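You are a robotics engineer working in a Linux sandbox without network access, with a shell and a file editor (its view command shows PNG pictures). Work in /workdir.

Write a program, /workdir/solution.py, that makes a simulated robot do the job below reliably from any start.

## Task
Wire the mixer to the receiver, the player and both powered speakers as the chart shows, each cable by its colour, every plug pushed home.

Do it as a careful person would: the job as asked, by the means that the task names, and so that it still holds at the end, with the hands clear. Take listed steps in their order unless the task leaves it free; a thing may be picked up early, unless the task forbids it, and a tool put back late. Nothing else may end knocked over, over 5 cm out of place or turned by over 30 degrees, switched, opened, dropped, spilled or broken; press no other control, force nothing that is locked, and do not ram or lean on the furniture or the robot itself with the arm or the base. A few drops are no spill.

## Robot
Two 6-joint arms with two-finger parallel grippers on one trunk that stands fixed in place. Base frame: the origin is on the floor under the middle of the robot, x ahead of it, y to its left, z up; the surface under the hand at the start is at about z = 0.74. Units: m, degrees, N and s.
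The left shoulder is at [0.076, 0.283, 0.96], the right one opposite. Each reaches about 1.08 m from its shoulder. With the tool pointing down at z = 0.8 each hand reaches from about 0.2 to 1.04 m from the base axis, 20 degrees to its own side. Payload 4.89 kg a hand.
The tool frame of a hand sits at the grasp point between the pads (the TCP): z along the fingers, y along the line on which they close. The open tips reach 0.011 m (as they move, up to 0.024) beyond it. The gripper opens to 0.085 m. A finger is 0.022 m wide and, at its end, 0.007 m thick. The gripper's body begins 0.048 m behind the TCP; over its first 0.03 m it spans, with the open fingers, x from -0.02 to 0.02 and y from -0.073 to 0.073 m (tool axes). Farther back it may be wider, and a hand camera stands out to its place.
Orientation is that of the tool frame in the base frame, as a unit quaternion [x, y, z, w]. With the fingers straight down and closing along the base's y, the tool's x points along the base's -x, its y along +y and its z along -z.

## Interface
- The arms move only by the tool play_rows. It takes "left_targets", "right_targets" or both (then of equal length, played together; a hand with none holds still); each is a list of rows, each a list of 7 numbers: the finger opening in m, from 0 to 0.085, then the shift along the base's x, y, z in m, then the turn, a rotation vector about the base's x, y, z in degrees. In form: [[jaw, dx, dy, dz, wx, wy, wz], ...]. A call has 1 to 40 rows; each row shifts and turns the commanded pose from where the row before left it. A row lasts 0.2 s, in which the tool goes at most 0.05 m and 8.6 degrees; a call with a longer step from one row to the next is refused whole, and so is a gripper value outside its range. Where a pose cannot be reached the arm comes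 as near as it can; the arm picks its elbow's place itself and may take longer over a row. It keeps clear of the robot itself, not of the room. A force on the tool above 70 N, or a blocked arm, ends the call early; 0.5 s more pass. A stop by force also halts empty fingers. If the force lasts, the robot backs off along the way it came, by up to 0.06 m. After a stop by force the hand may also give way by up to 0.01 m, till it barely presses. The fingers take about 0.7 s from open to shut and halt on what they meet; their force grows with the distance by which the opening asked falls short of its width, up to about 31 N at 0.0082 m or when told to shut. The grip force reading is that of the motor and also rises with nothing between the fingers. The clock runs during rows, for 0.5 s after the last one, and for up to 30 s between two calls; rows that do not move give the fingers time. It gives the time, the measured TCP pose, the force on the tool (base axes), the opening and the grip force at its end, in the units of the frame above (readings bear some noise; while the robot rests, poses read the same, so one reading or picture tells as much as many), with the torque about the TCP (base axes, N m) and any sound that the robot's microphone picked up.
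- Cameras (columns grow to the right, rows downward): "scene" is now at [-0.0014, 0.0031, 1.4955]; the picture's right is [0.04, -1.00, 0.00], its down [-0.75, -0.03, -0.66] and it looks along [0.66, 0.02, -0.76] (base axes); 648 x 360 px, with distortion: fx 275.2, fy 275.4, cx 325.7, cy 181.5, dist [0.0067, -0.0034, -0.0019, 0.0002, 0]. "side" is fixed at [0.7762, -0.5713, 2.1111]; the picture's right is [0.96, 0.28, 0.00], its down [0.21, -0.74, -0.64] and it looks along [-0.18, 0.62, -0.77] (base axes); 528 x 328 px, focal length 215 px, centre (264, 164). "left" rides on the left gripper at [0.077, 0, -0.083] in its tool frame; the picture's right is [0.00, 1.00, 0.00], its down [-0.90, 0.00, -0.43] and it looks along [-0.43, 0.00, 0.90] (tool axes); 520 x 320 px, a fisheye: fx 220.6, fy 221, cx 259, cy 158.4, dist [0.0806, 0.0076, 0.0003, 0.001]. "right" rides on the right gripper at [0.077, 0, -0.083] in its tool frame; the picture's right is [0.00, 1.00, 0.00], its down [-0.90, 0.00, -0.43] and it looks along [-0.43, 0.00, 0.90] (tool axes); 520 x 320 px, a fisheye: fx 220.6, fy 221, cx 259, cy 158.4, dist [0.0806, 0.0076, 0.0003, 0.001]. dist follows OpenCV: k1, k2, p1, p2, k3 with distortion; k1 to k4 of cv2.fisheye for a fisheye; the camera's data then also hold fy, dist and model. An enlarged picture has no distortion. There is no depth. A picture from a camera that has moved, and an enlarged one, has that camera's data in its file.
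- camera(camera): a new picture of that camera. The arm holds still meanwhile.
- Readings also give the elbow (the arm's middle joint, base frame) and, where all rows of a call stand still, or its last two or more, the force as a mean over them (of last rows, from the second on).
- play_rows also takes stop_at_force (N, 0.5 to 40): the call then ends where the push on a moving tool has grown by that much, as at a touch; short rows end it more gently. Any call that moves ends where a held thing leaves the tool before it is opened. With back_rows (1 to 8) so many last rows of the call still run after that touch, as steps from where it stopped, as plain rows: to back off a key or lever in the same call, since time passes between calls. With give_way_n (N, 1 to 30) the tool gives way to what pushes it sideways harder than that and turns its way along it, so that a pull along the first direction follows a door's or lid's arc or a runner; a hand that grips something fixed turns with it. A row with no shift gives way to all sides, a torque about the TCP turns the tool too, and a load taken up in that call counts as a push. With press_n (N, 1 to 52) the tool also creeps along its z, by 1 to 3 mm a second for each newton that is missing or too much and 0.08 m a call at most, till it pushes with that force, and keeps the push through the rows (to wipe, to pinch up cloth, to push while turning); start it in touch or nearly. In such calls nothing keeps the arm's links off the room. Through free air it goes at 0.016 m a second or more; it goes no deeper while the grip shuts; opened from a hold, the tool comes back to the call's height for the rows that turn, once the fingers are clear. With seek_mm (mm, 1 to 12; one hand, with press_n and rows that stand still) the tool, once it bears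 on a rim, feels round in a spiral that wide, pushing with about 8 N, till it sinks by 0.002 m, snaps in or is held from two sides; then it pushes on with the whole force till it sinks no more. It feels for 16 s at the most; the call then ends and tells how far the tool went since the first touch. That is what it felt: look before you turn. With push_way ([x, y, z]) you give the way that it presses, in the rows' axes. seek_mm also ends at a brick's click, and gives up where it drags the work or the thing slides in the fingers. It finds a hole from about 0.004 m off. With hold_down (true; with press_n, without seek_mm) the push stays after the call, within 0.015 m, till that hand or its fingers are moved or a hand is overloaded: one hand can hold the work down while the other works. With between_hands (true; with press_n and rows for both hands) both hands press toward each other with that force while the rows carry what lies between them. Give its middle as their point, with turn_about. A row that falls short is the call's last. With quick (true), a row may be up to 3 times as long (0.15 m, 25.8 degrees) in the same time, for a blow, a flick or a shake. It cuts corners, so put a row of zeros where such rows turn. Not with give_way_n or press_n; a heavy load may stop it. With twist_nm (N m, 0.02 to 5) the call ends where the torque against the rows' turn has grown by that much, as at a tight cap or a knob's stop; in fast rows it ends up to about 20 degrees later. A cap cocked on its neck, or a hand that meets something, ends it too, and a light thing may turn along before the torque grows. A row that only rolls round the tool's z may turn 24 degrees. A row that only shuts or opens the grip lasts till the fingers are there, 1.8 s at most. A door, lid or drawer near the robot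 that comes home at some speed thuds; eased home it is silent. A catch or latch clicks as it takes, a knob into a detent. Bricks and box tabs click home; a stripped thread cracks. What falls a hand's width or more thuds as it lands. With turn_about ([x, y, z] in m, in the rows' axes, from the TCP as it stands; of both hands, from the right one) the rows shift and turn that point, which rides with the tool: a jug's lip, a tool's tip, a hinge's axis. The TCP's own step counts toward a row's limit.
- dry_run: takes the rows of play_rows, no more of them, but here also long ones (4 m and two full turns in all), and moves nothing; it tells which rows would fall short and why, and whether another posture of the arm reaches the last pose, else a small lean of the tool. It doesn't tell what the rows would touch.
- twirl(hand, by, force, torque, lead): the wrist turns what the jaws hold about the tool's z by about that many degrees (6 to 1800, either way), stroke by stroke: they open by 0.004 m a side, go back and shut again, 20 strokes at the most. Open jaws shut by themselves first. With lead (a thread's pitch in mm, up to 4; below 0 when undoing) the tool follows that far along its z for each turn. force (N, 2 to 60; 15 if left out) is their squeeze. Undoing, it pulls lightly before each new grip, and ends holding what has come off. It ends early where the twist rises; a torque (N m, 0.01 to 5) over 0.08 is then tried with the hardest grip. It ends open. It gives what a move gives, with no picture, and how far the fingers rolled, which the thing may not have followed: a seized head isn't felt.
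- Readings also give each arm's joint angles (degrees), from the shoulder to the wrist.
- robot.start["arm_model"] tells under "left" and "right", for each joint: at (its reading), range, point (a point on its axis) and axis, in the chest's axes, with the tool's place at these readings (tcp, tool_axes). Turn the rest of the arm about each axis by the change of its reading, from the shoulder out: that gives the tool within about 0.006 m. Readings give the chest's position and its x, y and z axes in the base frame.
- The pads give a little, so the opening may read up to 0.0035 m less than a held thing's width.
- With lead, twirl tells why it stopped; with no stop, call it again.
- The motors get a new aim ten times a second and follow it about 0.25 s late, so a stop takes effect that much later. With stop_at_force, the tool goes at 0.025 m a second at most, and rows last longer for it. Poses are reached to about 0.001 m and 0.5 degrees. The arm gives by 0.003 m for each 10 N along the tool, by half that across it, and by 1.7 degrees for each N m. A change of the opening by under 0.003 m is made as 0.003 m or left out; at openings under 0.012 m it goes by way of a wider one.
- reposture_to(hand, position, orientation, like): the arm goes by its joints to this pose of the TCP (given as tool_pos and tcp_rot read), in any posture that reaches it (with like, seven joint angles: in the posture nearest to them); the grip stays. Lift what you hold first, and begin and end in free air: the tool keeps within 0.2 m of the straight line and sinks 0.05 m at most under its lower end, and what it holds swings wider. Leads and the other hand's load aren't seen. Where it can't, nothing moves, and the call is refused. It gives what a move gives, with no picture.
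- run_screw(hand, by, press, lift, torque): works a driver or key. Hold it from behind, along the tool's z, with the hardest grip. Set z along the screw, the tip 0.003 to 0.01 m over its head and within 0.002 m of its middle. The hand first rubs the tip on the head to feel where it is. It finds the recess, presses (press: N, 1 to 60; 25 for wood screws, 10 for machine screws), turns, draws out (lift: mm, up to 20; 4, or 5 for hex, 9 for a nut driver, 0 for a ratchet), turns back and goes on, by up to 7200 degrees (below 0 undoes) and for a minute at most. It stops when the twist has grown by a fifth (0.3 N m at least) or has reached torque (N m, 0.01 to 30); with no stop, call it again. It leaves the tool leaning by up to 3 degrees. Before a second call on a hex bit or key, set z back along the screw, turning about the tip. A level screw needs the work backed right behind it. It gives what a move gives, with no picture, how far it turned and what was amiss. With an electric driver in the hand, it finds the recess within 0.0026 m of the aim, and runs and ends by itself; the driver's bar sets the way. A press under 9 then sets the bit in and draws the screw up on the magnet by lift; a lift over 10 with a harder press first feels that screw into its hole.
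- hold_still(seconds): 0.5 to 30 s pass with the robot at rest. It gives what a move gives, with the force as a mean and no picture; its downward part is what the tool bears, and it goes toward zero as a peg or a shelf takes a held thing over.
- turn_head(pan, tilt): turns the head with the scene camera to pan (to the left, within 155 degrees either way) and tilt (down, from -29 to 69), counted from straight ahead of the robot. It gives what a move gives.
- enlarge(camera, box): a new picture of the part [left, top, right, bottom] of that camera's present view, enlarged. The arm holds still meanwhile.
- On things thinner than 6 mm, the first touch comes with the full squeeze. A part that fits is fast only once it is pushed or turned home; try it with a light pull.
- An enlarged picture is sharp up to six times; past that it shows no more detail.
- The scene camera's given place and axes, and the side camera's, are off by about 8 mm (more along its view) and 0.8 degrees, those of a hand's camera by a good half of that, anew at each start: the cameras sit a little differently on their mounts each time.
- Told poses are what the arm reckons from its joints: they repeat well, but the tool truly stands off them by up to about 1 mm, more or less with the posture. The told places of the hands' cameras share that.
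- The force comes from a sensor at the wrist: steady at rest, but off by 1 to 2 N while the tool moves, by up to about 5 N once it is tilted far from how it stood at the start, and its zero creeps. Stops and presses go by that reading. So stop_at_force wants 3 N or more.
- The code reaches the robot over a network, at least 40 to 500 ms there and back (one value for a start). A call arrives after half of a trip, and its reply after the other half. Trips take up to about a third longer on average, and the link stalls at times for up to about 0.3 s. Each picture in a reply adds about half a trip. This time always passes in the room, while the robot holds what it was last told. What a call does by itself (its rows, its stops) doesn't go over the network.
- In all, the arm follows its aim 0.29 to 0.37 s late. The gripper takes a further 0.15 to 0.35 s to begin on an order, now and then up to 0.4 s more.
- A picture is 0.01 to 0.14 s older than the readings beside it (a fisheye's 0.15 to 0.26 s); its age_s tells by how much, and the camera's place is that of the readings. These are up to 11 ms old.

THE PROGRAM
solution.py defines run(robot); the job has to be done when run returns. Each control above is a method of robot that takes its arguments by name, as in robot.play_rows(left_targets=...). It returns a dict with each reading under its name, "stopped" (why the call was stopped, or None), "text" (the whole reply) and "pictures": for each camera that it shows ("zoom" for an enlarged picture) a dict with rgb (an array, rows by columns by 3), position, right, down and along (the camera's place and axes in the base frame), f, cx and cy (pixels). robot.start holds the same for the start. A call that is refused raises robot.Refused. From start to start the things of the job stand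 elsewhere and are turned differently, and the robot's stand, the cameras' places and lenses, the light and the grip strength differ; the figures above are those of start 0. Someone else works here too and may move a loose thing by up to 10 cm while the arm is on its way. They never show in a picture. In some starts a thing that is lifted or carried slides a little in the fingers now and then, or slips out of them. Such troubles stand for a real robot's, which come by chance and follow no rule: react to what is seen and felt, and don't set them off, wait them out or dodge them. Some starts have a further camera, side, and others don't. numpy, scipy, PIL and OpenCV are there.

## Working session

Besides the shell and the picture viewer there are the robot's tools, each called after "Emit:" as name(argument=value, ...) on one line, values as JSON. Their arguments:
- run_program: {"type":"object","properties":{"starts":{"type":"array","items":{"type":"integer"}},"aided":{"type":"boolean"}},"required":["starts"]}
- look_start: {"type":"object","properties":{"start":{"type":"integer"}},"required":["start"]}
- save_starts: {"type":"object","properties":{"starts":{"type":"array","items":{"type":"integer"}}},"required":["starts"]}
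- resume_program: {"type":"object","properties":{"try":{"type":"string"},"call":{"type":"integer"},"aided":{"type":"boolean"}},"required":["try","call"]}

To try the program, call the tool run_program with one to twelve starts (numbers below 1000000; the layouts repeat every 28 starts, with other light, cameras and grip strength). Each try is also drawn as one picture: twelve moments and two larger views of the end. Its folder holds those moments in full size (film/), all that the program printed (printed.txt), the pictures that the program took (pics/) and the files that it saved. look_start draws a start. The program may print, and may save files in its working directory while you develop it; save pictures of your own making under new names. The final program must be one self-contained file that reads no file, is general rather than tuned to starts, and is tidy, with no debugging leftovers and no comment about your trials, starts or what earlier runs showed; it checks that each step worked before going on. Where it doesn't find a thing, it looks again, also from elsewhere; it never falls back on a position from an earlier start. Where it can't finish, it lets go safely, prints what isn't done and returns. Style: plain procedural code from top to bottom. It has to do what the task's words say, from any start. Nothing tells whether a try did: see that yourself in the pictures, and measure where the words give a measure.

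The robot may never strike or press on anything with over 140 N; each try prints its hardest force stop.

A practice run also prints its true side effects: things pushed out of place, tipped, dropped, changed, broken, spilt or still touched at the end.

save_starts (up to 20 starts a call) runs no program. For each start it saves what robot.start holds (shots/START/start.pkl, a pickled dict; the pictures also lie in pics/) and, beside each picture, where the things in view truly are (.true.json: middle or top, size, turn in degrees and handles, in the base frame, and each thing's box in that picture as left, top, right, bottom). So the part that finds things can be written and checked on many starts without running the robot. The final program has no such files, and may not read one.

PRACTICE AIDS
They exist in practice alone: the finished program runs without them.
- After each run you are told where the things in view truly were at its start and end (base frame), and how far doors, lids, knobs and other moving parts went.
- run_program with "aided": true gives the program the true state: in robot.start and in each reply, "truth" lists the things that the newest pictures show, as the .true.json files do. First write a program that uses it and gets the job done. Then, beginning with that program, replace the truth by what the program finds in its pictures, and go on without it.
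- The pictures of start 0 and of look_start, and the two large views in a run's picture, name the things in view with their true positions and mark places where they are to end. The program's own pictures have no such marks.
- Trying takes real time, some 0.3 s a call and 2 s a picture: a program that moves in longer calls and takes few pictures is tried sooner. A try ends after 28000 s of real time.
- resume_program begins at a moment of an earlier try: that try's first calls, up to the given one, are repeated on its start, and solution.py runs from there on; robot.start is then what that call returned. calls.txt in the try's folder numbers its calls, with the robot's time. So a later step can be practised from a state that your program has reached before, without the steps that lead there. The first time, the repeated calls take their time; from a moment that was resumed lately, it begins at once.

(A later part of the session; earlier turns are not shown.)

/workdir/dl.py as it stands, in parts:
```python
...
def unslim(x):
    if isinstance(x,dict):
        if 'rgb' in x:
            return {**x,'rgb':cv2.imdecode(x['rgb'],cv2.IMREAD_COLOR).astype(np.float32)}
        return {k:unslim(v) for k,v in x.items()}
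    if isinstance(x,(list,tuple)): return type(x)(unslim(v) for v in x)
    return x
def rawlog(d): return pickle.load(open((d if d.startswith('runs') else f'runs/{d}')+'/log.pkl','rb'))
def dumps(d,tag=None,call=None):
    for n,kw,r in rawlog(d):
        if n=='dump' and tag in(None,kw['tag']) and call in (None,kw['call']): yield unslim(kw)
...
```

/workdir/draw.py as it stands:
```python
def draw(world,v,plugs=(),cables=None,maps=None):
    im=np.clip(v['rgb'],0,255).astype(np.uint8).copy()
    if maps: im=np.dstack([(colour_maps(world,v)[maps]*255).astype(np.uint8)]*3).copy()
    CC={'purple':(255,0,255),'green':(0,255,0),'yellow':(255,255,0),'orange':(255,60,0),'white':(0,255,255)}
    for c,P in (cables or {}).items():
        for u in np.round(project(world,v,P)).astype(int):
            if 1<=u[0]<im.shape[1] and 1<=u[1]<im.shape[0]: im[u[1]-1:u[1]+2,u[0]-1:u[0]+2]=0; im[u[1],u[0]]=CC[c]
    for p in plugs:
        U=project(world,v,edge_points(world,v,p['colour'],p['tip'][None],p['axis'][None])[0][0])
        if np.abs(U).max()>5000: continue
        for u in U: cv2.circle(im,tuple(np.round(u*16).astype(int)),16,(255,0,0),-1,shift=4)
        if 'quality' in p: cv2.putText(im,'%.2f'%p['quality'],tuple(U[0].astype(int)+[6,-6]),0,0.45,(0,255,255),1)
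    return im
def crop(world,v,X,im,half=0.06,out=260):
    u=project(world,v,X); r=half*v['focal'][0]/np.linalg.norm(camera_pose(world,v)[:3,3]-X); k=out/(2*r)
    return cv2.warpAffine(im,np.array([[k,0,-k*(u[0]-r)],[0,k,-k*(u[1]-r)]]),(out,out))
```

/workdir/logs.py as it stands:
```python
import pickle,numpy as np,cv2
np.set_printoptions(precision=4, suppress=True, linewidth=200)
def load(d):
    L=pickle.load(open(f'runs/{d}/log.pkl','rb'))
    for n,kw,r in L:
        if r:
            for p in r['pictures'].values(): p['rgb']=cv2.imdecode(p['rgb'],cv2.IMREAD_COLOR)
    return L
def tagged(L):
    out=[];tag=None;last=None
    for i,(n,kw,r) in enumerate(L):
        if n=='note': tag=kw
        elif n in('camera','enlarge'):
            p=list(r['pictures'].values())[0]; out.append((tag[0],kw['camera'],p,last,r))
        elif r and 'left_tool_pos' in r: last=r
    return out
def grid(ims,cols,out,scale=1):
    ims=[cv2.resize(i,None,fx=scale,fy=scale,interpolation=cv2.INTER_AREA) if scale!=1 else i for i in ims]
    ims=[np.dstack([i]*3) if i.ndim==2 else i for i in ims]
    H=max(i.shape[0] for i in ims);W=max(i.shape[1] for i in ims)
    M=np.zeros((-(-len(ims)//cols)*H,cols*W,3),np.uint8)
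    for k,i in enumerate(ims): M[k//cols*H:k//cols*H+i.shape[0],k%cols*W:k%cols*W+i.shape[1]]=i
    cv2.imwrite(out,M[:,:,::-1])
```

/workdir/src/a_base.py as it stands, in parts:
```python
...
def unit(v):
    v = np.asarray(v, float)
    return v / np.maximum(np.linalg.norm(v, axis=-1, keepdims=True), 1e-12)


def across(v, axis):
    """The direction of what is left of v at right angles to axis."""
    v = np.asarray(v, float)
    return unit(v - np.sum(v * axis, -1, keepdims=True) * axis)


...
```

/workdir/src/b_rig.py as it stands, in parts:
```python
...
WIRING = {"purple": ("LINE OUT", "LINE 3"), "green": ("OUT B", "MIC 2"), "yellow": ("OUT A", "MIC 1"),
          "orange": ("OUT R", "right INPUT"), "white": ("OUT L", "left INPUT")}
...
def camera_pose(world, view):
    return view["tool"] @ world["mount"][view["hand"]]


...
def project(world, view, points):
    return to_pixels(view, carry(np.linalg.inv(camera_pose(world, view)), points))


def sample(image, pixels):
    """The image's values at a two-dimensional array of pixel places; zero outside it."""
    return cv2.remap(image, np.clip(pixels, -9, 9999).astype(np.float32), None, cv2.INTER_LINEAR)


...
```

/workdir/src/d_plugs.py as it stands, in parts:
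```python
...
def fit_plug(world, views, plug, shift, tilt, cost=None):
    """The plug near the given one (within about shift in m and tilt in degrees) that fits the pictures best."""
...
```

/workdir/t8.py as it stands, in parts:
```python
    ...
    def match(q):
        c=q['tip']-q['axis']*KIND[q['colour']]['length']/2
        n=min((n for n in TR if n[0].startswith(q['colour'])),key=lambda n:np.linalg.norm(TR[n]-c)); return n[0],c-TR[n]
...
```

View /workdir/runs/010_start3/film.png

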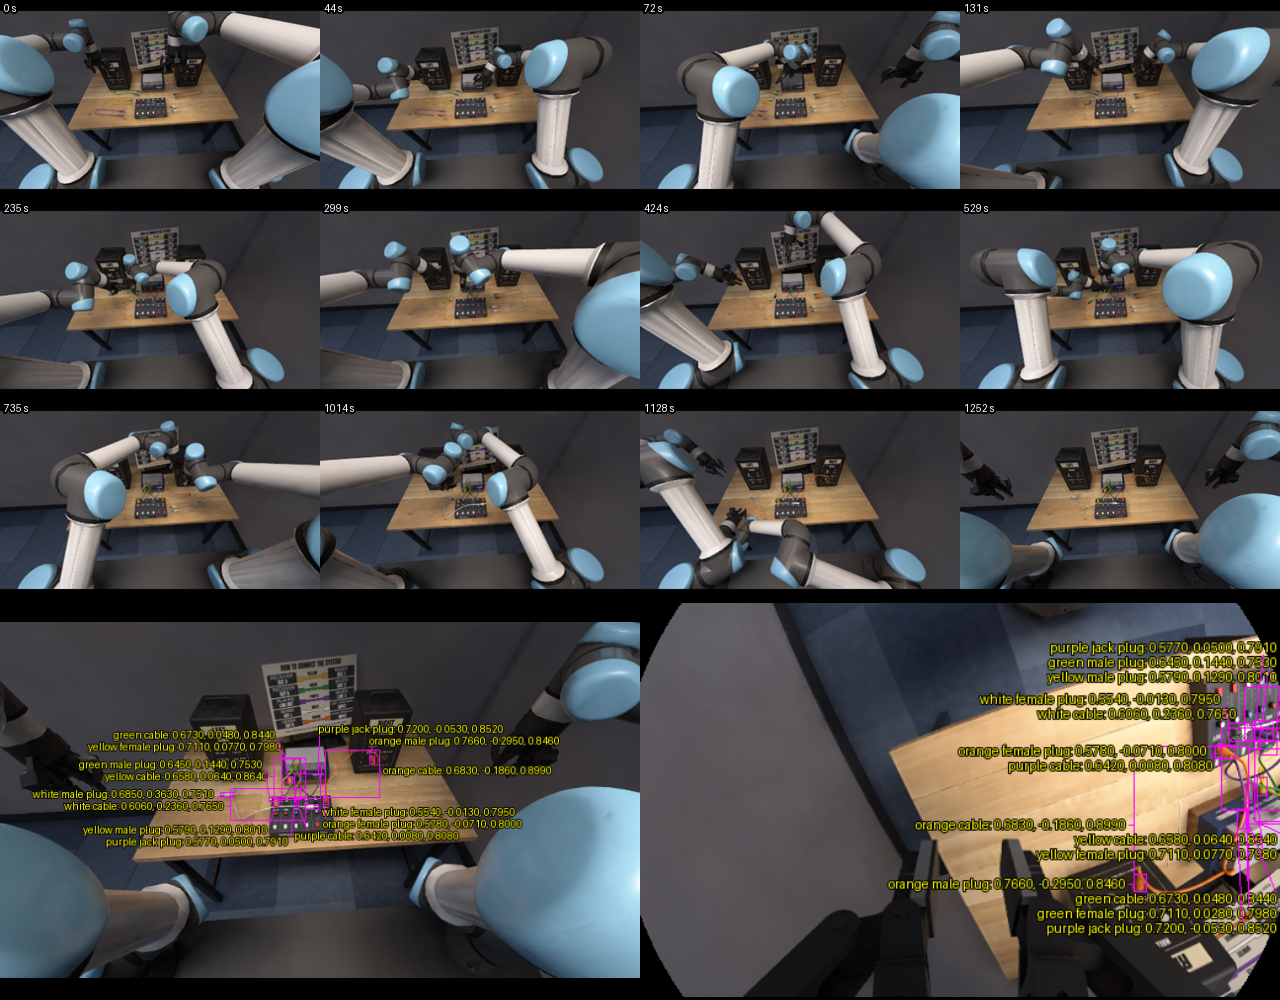

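```bash
cd /workdir && cat > tr.py <<'E'
import sys,re
for d in sys.argv[1:]:
    print('==',d); out=[]; n=0
    for l in open(f'runs/{d}/trace.txt'):
        l=l.rstrip(); m=re.match(r'\[(\d+) (\d+)s\] *(.*)',l)
        if not m: continue
        c,t,b=m.groups(); b=re.sub(r' +',' ',b).replace('[ ','[').replace(' ]',']').replace('0.','.')
        w=b.split()
        if w[0]=='survey': out.append('s'); continue
        if w[0] in('gender','reached','shut','brought'): continue
        if w[0]=='face': out.append('f:'+w[-1][0]); continue
        if w[0]=='check':
            if float(w[1])<0.45: out.append('chk'+w[1])
            continue
        if w[0]=='held':
            a=re.search(r'\] ([\d.]+) ',b).group(1); out.append('h%s:%s/%s°'%(w[1],w[2],a)); continue
        if w[0]=='!':
            if 'snap' in b and 'pop' not in b: out.append('snap'+('(left tool)' if 'thing left' in b else '')); continue
            if 'changed by as much' in b and 'heard' not in b: out.append('touch'); continue
            out.append('!'+b[2:110]); continue
        if w[0]=='pushed':
            if not out[-1].startswith('snap'): out.append(b[:b.index(']')+1])
            continue
        if w[0]=='SEATED': continue
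        if w[0] in('GO','ASIDE'): out.append('\n%s %s'%(c,b[:b.rindex('[')])); continue
        out.append(b[:70])
    print(' '.join(out))
E
python3 tr.py 010_start1 010_start5 010_start7 010_start0 010_start4
```

```text
== 010_start1
s 
35 GO purple LINE 3 left 4.0 [-.064 .18 -.045] [.3 -.95 -.08]  h2:.65/2.0° snap s s s no direct grip purple inf s no direct grip purple inf s no direct grip purple inf s s no direct grip purple inf s f:N f:N 
102 GO green OUT B left 12.8 [.135 .113 -.04] [-.4 -.92 .]  h2:.4/4.0° snap s s s 
137 GO green MIC 2 left 14.4 [.176 .101 -.047] [.04 -.11 -.99]  touch s s s 
161 GO green MIC 2 left 11.9 [.173 .103 -.047] [-.01 -.06 -1.]  h2:.58/.6° snap s f:N f:N 
183 GO yellow OUT A left 9.7 [.043 .168 -.04] [.27 -.96 .]  h2:.54/1.3° !the left tool went since the first touch: [.0051, -.0005, .002] | stopped in row 3 (left hand): it sank and  pushed 20 [-13.601 -3.578 1.503] h2:.46/.8° snap s no direct grip yellow inf 
212 ASIDE yellow MIC 1 left 1.6 [.174 .329 -.029] [.03 .92 .39]  pick: no room [-.003] [-.004] s no direct grip yellow inf s no direct grip yellow inf s no direct grip yellow inf s f:N f:N 
239 GO orange right INPUT right 3.4 [.136 -.127 -.04] [.61 .79 .]  h2:.49/2.4° !the right tool went since the first touch: [.0052, .0014, -.0025] | stopped in row 3 (right hand): it sank a pushed 20 [-12.53 -4.147 -4.676] h1:.39/5.2° snap s 
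267 GO orange OUT R right 15.1 [.093 -.097 -.037] [.52 .85 .11]  h2:.55/3.1° snap s f:f 
292 GO white left INPUT right 4.5 [-.049 -.189 -.04] [.25 .97 .]  bring failed [2.474 2.594 inf] True laid [.103 .166 -.037] [.87 -.5 .] s s f:m 
320 GO white left INPUT left 3.2 [.07 .145 -.04] [-.17 -.98 .]  h2:.3/.6° push: no room [-.013] [.003] laid [.143 .354 -.035] [.87 .5 -.] s s f:m 
349 GO white left INPUT left 5.6 [.103 .389 -.04] [-.33 .94 .]  h2:.18/12.6° laid [.143 .355 -.037] [.87 .5 .01] s s f:m 
381 GO white left INPUT left 3.1 [.144 .35 -.04] [.86 .52 .]  h2:.2/3.9° laid [.143 .354 -.037] [.87 .5 -.] s s f:m 
414 GO white left INPUT left 4.8 [.124 .369 -.04] [.36 .93 .]  h2:.07/.5° laid [.142 .355 -.037] [.87 .5 .] s
== 010_start5
s 
35 GO purple LINE OUT left 4.5 [-.098 .192 -.042] [. -1. .]  h2:.55/1.2° snap s s s s s 
82 GO purple LINE 3 left 1.8 [.004 .204 -.048] [-.01 .85 -.53]  h2:.55/3.2° !the left tool went since the first touch: [-.0007, -.0013, -.0084] | stopped in row 3 (left hand): it sank a pushed 20 [.693 .359 8.717] h2:.5/2.7° snap s f:f 
112 GO green OUT B left 3.7 [.12 .097 -.04] [-.18 -.98 -.07]  h2:.45/2.6° snap s s s 
147 GO green MIC 2 left 4.5 [.163 .1 -.046] [-.2 .17 -.96]  touch bring failed [.674 .704 .727] True laid [.144 .234 -.037] [.87 .5 -.] s 
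164 GO green MIC 2 left 1.2 [.113 .254 -.04] [-.08 1. .]  h2:.48/2.7° snap s f:m 
188 GO yellow OUT A left 3.6 [.018 .196 -.04] [-.03 -1. .]  h2:.42/39.3° push: no room [-1.] [-1.] touch laid [.105 .167 -.029] [.87 -.5 -.] s f:N f:N 
211 GO yellow OUT A left 3.2 [.092 .175 -.04] [-.05 -.99 -.09]  h2:.34/5.8° !the left tool went since the first touch: [.0133, .0028, .0036] | stopped in row 3 (left hand): it sank and  pushed 20 [-1.087 1.436 1.449] h2:.32/6.6° snap s no direct grip yellow inf s no direct grip yellow inf s s no direct grip yellow inf s f:N f:N 
268 GO orange right INPUT right 8.1 [.103 -.21 -.04] [-.37 .93 .]  pick: no travel s f:N f:N 
275 GO orange OUT R right 8.5 [.104 -.209 -.04] [-.38 .92 .]  h2:.48/.0° snap s s 
302 GO orange right INPUT right 3.4 [.174 -.189 -.04] [.82 .57 .]  h2:.38/.4° snap !stopped in row 7 (right hand): the force on the tool passed its limit at 104 N (the readings are from after  s s f:f 
332 GO white OUT L right 3.5 [.013 -.253 -.04] [.1 1. .]  h2:.34/1.4° push: no room [-.015] [.006] laid [-.093 -.156 -.035] [-.49 .87 .] s f:N f:m 
358 GO white OUT L right 8.3 [-.102 -.137 -.04] [-.49 .87 .]  h2:.41/2.4° snap s 
380 GO white left INPUT left 3.6 [.059 -.243 -.04] [.98 -.19 .]  h2:.17/81.5° laid [.144 .274 -.037] [.87 .5 -.01] s 
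404 GO white left INPUT left 6.4 [.11 .288 -.043] [-.12 .98 -.14]  chk.41 recheck .41 [6.328 .091 4.417] !left hand out of reach, approached as far as the arm can: row 8 (row 8: the arm would meet the other arm; sh h2:.31/1.5° snap s
== 010_start7
s 
35 GO purple LINE 3 left 4.3 [-.056 .183 -.046] [.23 -.97 -.09]  h2:.51/3.8° snap s s s no direct grip purple inf s no direct grip purple inf s no direct grip purple inf s s no direct grip purple inf s f:f no direct grip green inf 
100 ASIDE green OUT B left 5.2 [.164 .12 -.04] [-.01 -1. .]  laid [.12 .152 -.037] [. -1. -.] s f:N f:m 
119 GO green OUT B left 1.4 [.112 .146 -.04] [-.24 -.97 .]  h2:.4/8.4° push: no room [.005] [-.003] laid [.054 -.156 -.037] [.5 .87 .01] s s f:N 
148 GO green OUT B right 4.5 [.054 -.159 -.04] [.45 .89 .]  h2:.4/5.3° snap s s 
177 GO green MIC 2 left 4.8 [.102 .086 -.043] [.79 .38 -.48]  h2:.51/2.5° snap s f:f 
200 GO yellow MIC 1 left 9.2 [.068 .184 -.04] [-.02 -1. .]  h2:.43/5.2° !the left tool went since the first touch: [.0027, .002, -.0111] | stopped in row 3 (left hand): it sank and  pushed 20 [.726 1.013 5.275] h2:.47/1.2° !the left tool went since the first touch: [.0001, .0019, -.0078] | stopped in row 3 (left hand): it sank and pushed 26 [-1.264 -1.318 13.886] h2:.5/7.4° push: no room [.001] [-.003] laid [-.016 .274 -.037] [.87 .5 .] s f:N f:m 
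242 GO yellow MIC 1 left 8.3 [-.019 .255 -.04] [.98 -.19 .]  h2:.42/3.7° snap s 
263 GO yellow OUT A left 7.1 [-.05 .13 -.04] [-.61 -.8 .]  h2:.39/2.5° !the left tool went since the first touch: [.0132, .0034, .002] | stopped in row 3 (left hand): it sank and b pushed 20 [-3.726 -.215 -.177] h2:.34/2.1° snap s f:N f:N 
295 GO orange right INPUT left 12.0 [.17 -.167 -.04] [.18 .98 .]  !heard: thud | stopped in row 14 (left hand): the held thing left the tool bring failed [2.648 inf inf] False laid [.021 -.2 .259] [.37 .91 -.21] s f:N f:f 
313 GO orange right INPUT left 9.1 [.228 -.174 -.037] [.8 .58 .12]  h2:.36/2.2° !the left tool went since the first touch: [.0126, .0007, .0028] | stopped in row 3 (left hand): it sank and  pushed 20 [-3.313 .347 -1.317] h2:.4/1.2° snap s 
341 GO orange OUT R right 6.1 [.132 -.073 -.035] [.47 .87 .16]  h2:.47/6.2° snap s f:f 
366 GO white OUT L right 6.0 [-.06 -.194 -.04] [.03 1. .]  h2:.25/9.6° push: no room [-.016] [-.] laid [-.053 -.156 -.031] [-.5 .86 .] s f:N f:m 
389 GO white OUT L right 6.6 [-.053 -.133 -.04] [-.03 1. .]  h2:.22/2.2° laid [-.093 -.155 -.037] [-.49 .87 -.] s f:N f:f 
413 GO white left INPUT left 6.0 [.02 -.176 -.04] [.58 .81 .]  h2:.21/7.8° laid [.135 .405 -.037] [.5 .86 .] s s s s s s f:N 
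467 GO white left INPUT left 4.2 [-.108 .005 .031] [.11 .61 -.79]  chk.05 recheck .07 [21.261 6.966 4.873] pick: not there s f:m 
479 GO white left INPUT left 3.5 [-.137 .138 -.04] [.95 .32 .]  s
== 010_start0
s 
35 GO purple LINE OUT left 4.3 [-.023 .176 -.042] [-.16 -.99 .]  h2:.55/.4° snap s no direct grip purple inf 
57 ASIDE purple LINE 3 left 6.5 [.025 .193 -.042] [-.3 .95 .]  s s s s s s s s NOT FOUND purple s no direct grip purple inf s s s no direct grip purple inf s f:N f:m no direct grip green inf 
147 ASIDE green OUT B left 3.2 [.15 .144 -.04] [-.5 -.87 .]  laid [-.014 .235 -.037] [-.5 -.86 .] s s f:f 
172 GO green OUT B left 5.0 [-.026 .246 -.04] [-.97 -.23 -.09]  h2:.39/2.0° !the left tool went since the first touch: [.0004, .0043, .0056] pushed 20 [-13.434 5.488 4.999] h2:.31/4.8° snap s 
200 GO green MIC 2 left 7.1 [.23 .137 -.038] [.91 -.42 .08]  h2:.56/.6° snap s f:m 
225 GO yellow OUT A left 4.2 [.038 .178 -.04] [-.11 -.99 .]  h2:.48/1.9° snap s 
248 GO yellow MIC 1 left 3.5 [.062 .163 -.042] [-.81 .56 -.16]  h2:.5/2.1° !the left tool went since the first touch: [.0006, -.0006, -.0123] | stopped in row 3 (left hand): it sank an pushed 20 [3.01 -2.665 3.265] h2:.44/8.0° push: no room [.005] [-.023] laid [-.025 .234 -.037] [-.87 .5 -.] s 
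276 GO yellow MIC 1 left 4.4 [.006 .219 -.042] [-.72 .69 -.12]  h2:.54/1.7° snap s f:f 
299 GO orange OUT R right 13.2 [.113 -.214 -.04] [-.41 .91 .]  pick: no travel s f:m no direct grip orange 16.175502563653897 
307 ASIDE orange OUT R right 7.4 [.112 -.214 -.04] [-.4 .92 .]  touch laid [-.014 -.196 -.037] [-.5 .87 .] s f:N f:f 
326 GO orange OUT R right 6.3 [-.017 -.203 -.04] [-.68 .73 .]  h2:.59/.9° snap s s 
354 GO orange right INPUT right 5.4 [.186 -.198 -.04] [.83 .56 .]  h2:.47/11.2° !the right tool went since the first touch: [.0097, .0, -.0005] | stopped in row 3 (right hand): it sank and  pushed 20 [-5.718 -3.539 -2.125] h1:.52/.2° !the right tool went since the first touch: [.0131, .0004, -.0004] | stopped in row 3 (right hand): it sank a pushed 26 [-3.598 -4.541 -2.368] h1:.5/.6° !the right tool went since the first touch: [.0198, .0017, .0009] | stopped in row 3 (right hand): it sank an pushed 32 [1.884 -3.432 -1.161] laid [.066 -.287 -.037] [.87 .5 .] !heard: thud s 
393 GO orange right INPUT left 5.9 [-.025 -.406 -.036] [.97 -.19 .14]  h2:.37/3.6° snap s f:f 
416 GO white OUT L right 5.6 [.077 -.103 -.041] [-.25 .96 -.08]  h2:.35/9.0° push: no room [-.014] [-.001] laid [-.133 -.157 -.03] [-.5 .87 .] s s f:f 
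444 GO white OUT L right 2.3 [-.144 -.139 -.042] [-.5 .86 -.13]  h2:.45/19.8° push: no room [-.012] [-.007] touch laid [-.144 -.206 -.023] [-.87 .5 -.] s f:f 
467 GO white OUT L right 9.9 [-.171 -.192 -.04] [-1. -.02 .]  h2:.47/22.1° push: no room [-.007] [-.036] touch laid [-.144 -.206 -.023] [-.86 .5 .] s f:N f:f 
491 GO white left INPUT right 5.2 [.115 -.109 -.038] [.6 .8 -.01]  chk.43 h2:.3/23.5° push: no room [-1.] [-1.] touch laid [.144 .166 -.032] [.87 -.5 -.] s f:N f:f 
515 GO white left INPUT left 2.5 [.151 .153 -.041] [.77 -.64 -.09]  chk.44 h2:.21/73.4° laid [.144 .354 -.037] [.87 .5 -.] s
== 010_start4
s 
35 GO purple LINE OUT left 4.6 [-.026 .209 -.042] [.54 -.84 .]  h2:.5/.1° snap s 
58 GO purple LINE 3 left 7.4 [.018 .18 -.044] [-.48 .85 -.21]  !stopped in row 3 (left hand): the arm was blocked touch !stopped in row 3 (left hand): the arm was blocked (hand on something outside) s 
69 GO purple LINE 3 left 6.5 [.019 .179 -.046] [-.45 .84 -.29]  touch s 
81 GO purple LINE 3 left 12.9 [.019 .18 -.043] [-.46 .86 -.2]  !stopped in row 3 (left hand): the arm was blocked (hand on something outside) touch !stopped in row 3 (left hand): the arm was blocked (hand on something outside) !stopped in row 3 (left hand): the arm was blocked s 
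93 GO purple LINE 3 left 9.3 [.019 .179 -.047] [-.46 .83 -.31]  touch s f:N f:N 
108 GO green MIC 2 left 7.3 [.14 .116 -.04] [.04 -1. .]  h2:.52/.5° !the left tool went since the first touch: [-.0024, .0012, -.006] | stopped in row 3 (left hand): it sank and pushed 20 [4.42 .834 12.193] h2:.53/9.4° !the left tool went since the first touch: [-.0065, .0061, -.0032] | stopped in row 3 (left hand): the held t pushed 26 [-7.334 6.962 9.426] laid [-.007 .067 .016] [.01 -. -1.] s f:f 
141 GO green MIC 2 left 6.6 [.203 .123 -.041] [.96 -.25 -.13]  h2:.59/4.1° snap s no direct grip green 19.201230746187782 
163 ASIDE green OUT B left 21.5 [-.005 .006 .005] [.69 -.72 -.09]  laid [-.096 .167 -.037] [.87 -.5 -.] s 
179 GO green OUT B left 8.7 [-.127 .146 -.042] [-.69 -.72 -.09]  h2:.45/2.6° snap s f:m 
204 GO yellow OUT A left 4.0 [.028 .177 -.04] [-.26 -.96 .]  h2:.36/2.3° !stopped in row 2 (left hand): the force on the tool passed its limit at 70 N (the readings are from after th snap s 
227 GO yellow MIC 1 left 4.7 [.054 .153 -.041] [-.87 .47 -.11]  h2:.5/1.5° snap s f:f 
250 GO orange OUT R right 13.7 [.102 -.036 -.04] [.49 .87 .]  chk.25 recheck .33 [-.166 -1.214 -.083] pick: not there s s f:N no direct grip orange 18.628601757020817 
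269 ASIDE orange right INPUT right 2.6 [.101 -.036 -.04] [.49 .87 .]  pick: no travel s s f:N no direct grip orange inf s f:f no direct grip orange 22.48994182318514 s f:N f:N no direct grip orange 18.07356874571927 s f:m 
309 GO white left INPUT left 6.8 [.001 -.152 -.042] [-.17 .98 -.1]  h2:.17/73.5° laid [.144 .274 -.036] [.87 .5 .01] s s s s s s s s NOT FOUND white s s s s s f:N 
404 GO white left INPUT left 2.3 [.16 .208 .046] [.28 .48 -.83]  chk.0 recheck .06 [2.764 4.089 -23.985] pick: not there s s s f:N 
426 GO white left INPUT left 2.2 [.118 .065 .153] [.44 -.58 -.68]  chk.03 recheck .04 [19.531 1.637 -1.686] pick: not there s f:f 
438 GO white left INPUT left 3.6 [-.073 .137 -.044] [.7 -.63 -.33]  chk.37 recheck .57 [2.694 -.826 2.161] pick: no room [-.005] [.013] s
```

```bash
cd /workdir && cat > sv.py <<'E'
# usage: sv.py out cols size  run:call[:tag[:views[:map]]] ...
exec(open('dl.py').read())
out,cols,size=sys.argv[1],int(sys.argv[2]),int(sys.argv[3]); ims=[]; L={}
for a in sys.argv[4:]:
    p=a.split(':')+['']*3; run_='%s_start%s'%tuple(p[0].split('/')); call=int(p[1]); tag=p[2] or None
    if run_ not in L: L[run_]=[kw for n,kw,r in rawlog(run_) if n=='dump']
    c=[kw for kw in L[run_] if tag in(None,kw['tag']) and kw['call']>=call]
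    d=unslim(c[0]); w=d['world']
    for k,v in enumerate(d['views']):
        if p[3] and str(k) not in p[3]: continue
        plugs=d.get('plugs') or [q for P in w['plugs'].values() for q in P]
        im=draw(w,v,plugs if p[4]!='raw' else [],w['cables'] if p[4]=='c' else None,p[4] if p[4] in WIRING else None)
        s=size/max(im.shape[:2]); im=cv2.resize(im,None,fx=s,fy=s,interpolation=cv2.INTER_AREA)
        cv2.putText(im,'%s:%d'%(p[0],d['call']),(3,13),0,0.45,(255,255,0),1); ims.append(im)
grid(ims,cols,'v/'+out+'.png')
E
python3 sv.py m1 4 480 010/1:70:survey:1 010/1:225:survey:1 010/3:123:survey:1 010/3:152:survey:1 010/5:245:survey:1 010/7:70:survey:1 010/0:57:survey:1 010/0:125:survey:1 010/4:58:survey:1 010/4:269:survey:1 010/3:247:survey:1 010/5:425:survey:1
```

```text
(no output)
```

View /workdir/v/m1.png

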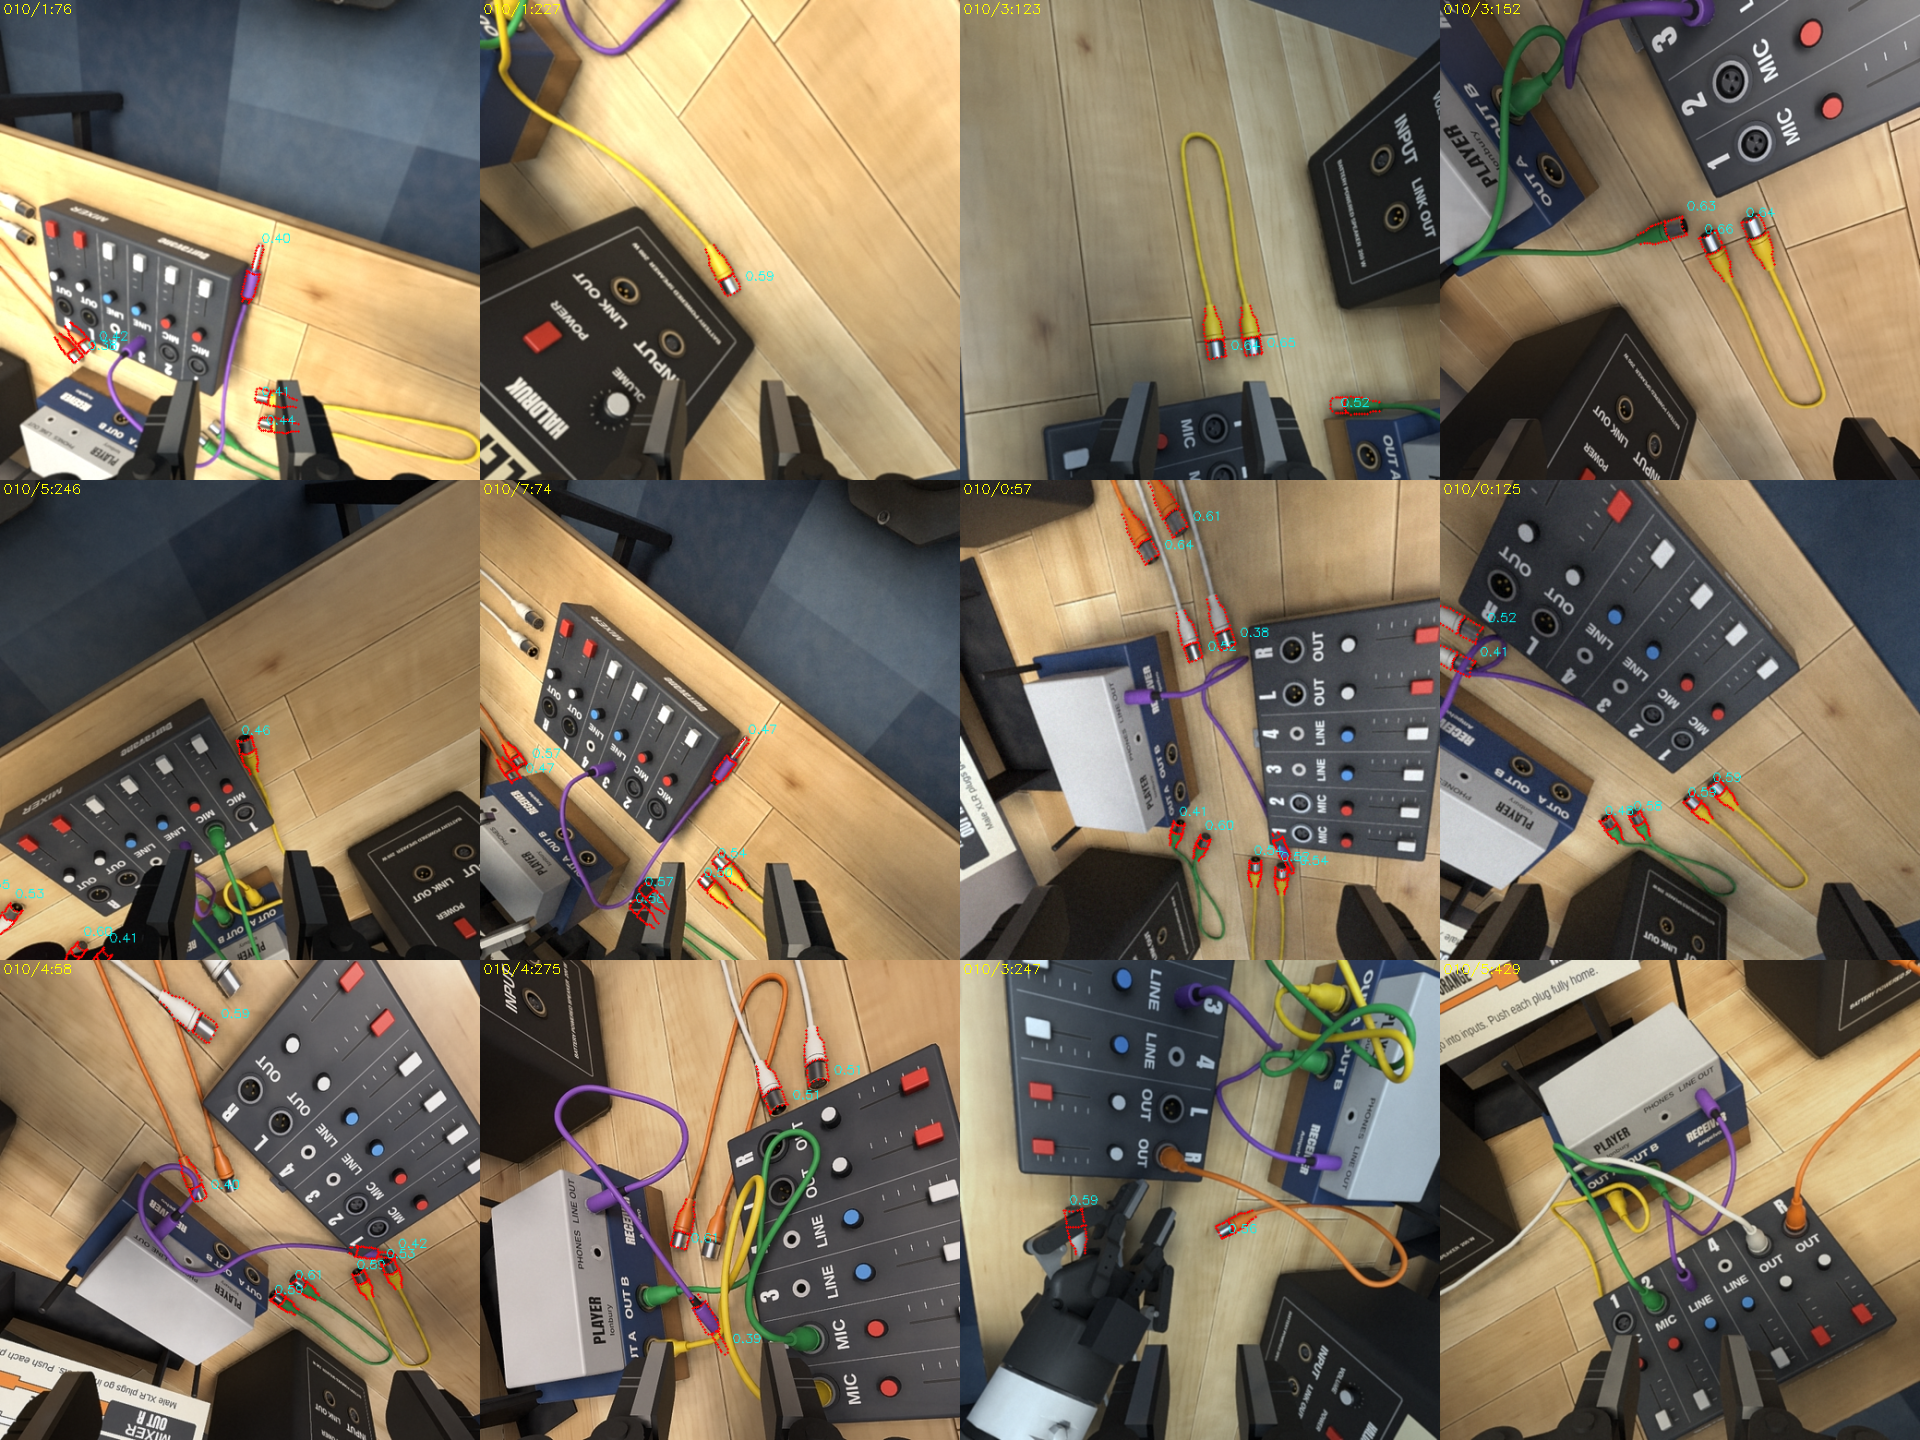

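```bash
cd /workdir && python3 sv.py m1 6 320 010/3:338:held 010/3:366:held 010/3:388:check 010/1:350:held 010/1:415:held 010/5:333:held 010/5:381:held 010/7:367:held 010/0:445:held 010/0:516:held 010/4:310:held 010/1:415:held::white
```

```text
(no output)
```

View /workdir/v/m1.png

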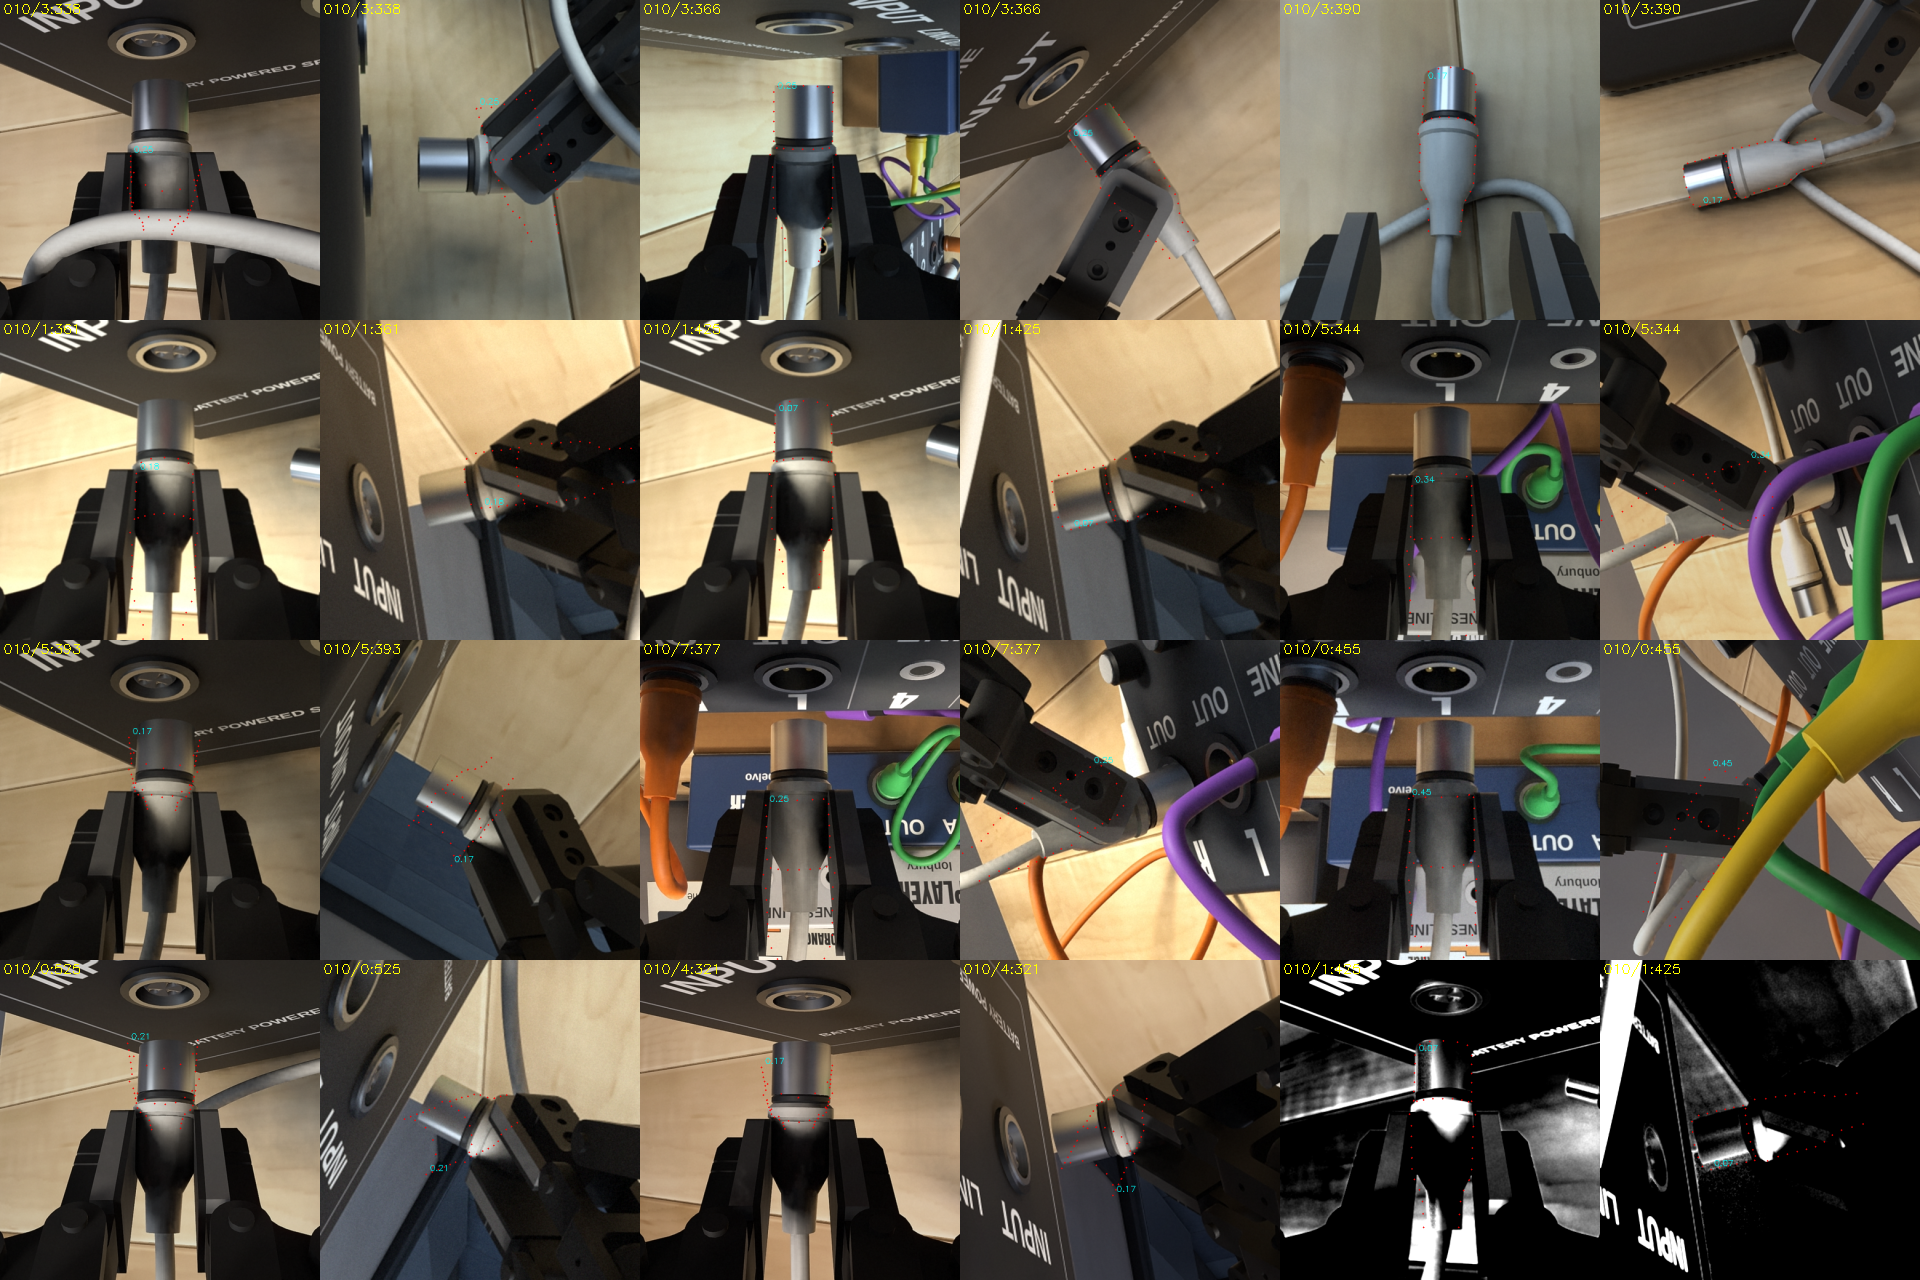

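```bash
cd /workdir && cat > t12.py <<'E'
exec(open('dl.py').read())
L=rawlog('010_start3')
for n,kw,r in L:
    if n=='enlarge' and r.get('truth'):
        t=[x for x in r['truth'] if 'plug' in str(x.get('name',x))]
        if t: print(t[0]); break
ims=[]
for s in (3,5):
  for d in dumps(f'010_start{s}','check'):
    w=d['world']; v=d['views'][0]; p=d['plugs'][0]
    if p['quality']<0.55: continue
    p=fit_plug(w,[v],p,0.0005,0.5,lambda t,a:(np.linalg.norm(a-p['axis'],axis=1)/0.02)**2+(((t-p['tip'])@unit(camera_pose(w,v)[:3,3]-p['tip']))/0.0001)**2)
    near=across(camera_pose(w,v)[:3,3]-p['tip'],p['axis']); side=np.cross(p['axis'],near)
    b=np.arange(-5,80,0.1)/1000; y=np.arange(-12,12,0.1)/1000
    G=p['tip']-b[:,None,None]*p['axis']+y[None,:,None]*side
    im=sample(v['rgb'],project(w,v,G))
    r=0.0085 if p['colour']!='purple' else 0.007
    G=p['tip']-b[:,None,None]*p['axis']+(y[None,100:140,None]*side+r*near)
    im=np.concatenate([im,sample(v['rgb'],project(w,v,G))],1)
    im=(255*(im/255)**0.7).astype(np.uint8).copy()
    for k in range(0,80,5):
        cv2.line(im,(0,50+k*10),(14,50+k*10),(255,0,0)); cv2.line(im,(232,50+k*10),(248,50+k*10),(255,0,0))
    ims.append((p['colour'],im))
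o=[i for c,i in ims if c=='purple'][:2]+[i for c,i in ims if c!='purple'][1:9:2]
grid(o,6,'v/m1.png')
E
python3 t12.py
```

```text
{'name': 'white female plug', 'centre': [0.502, -0.16, 0.749], 'size': [0.019, 0.019, 0.052], 'yaw': -178.0, 'tilt': 90, 'foot_top_z': [0.74, 0.759]}
```

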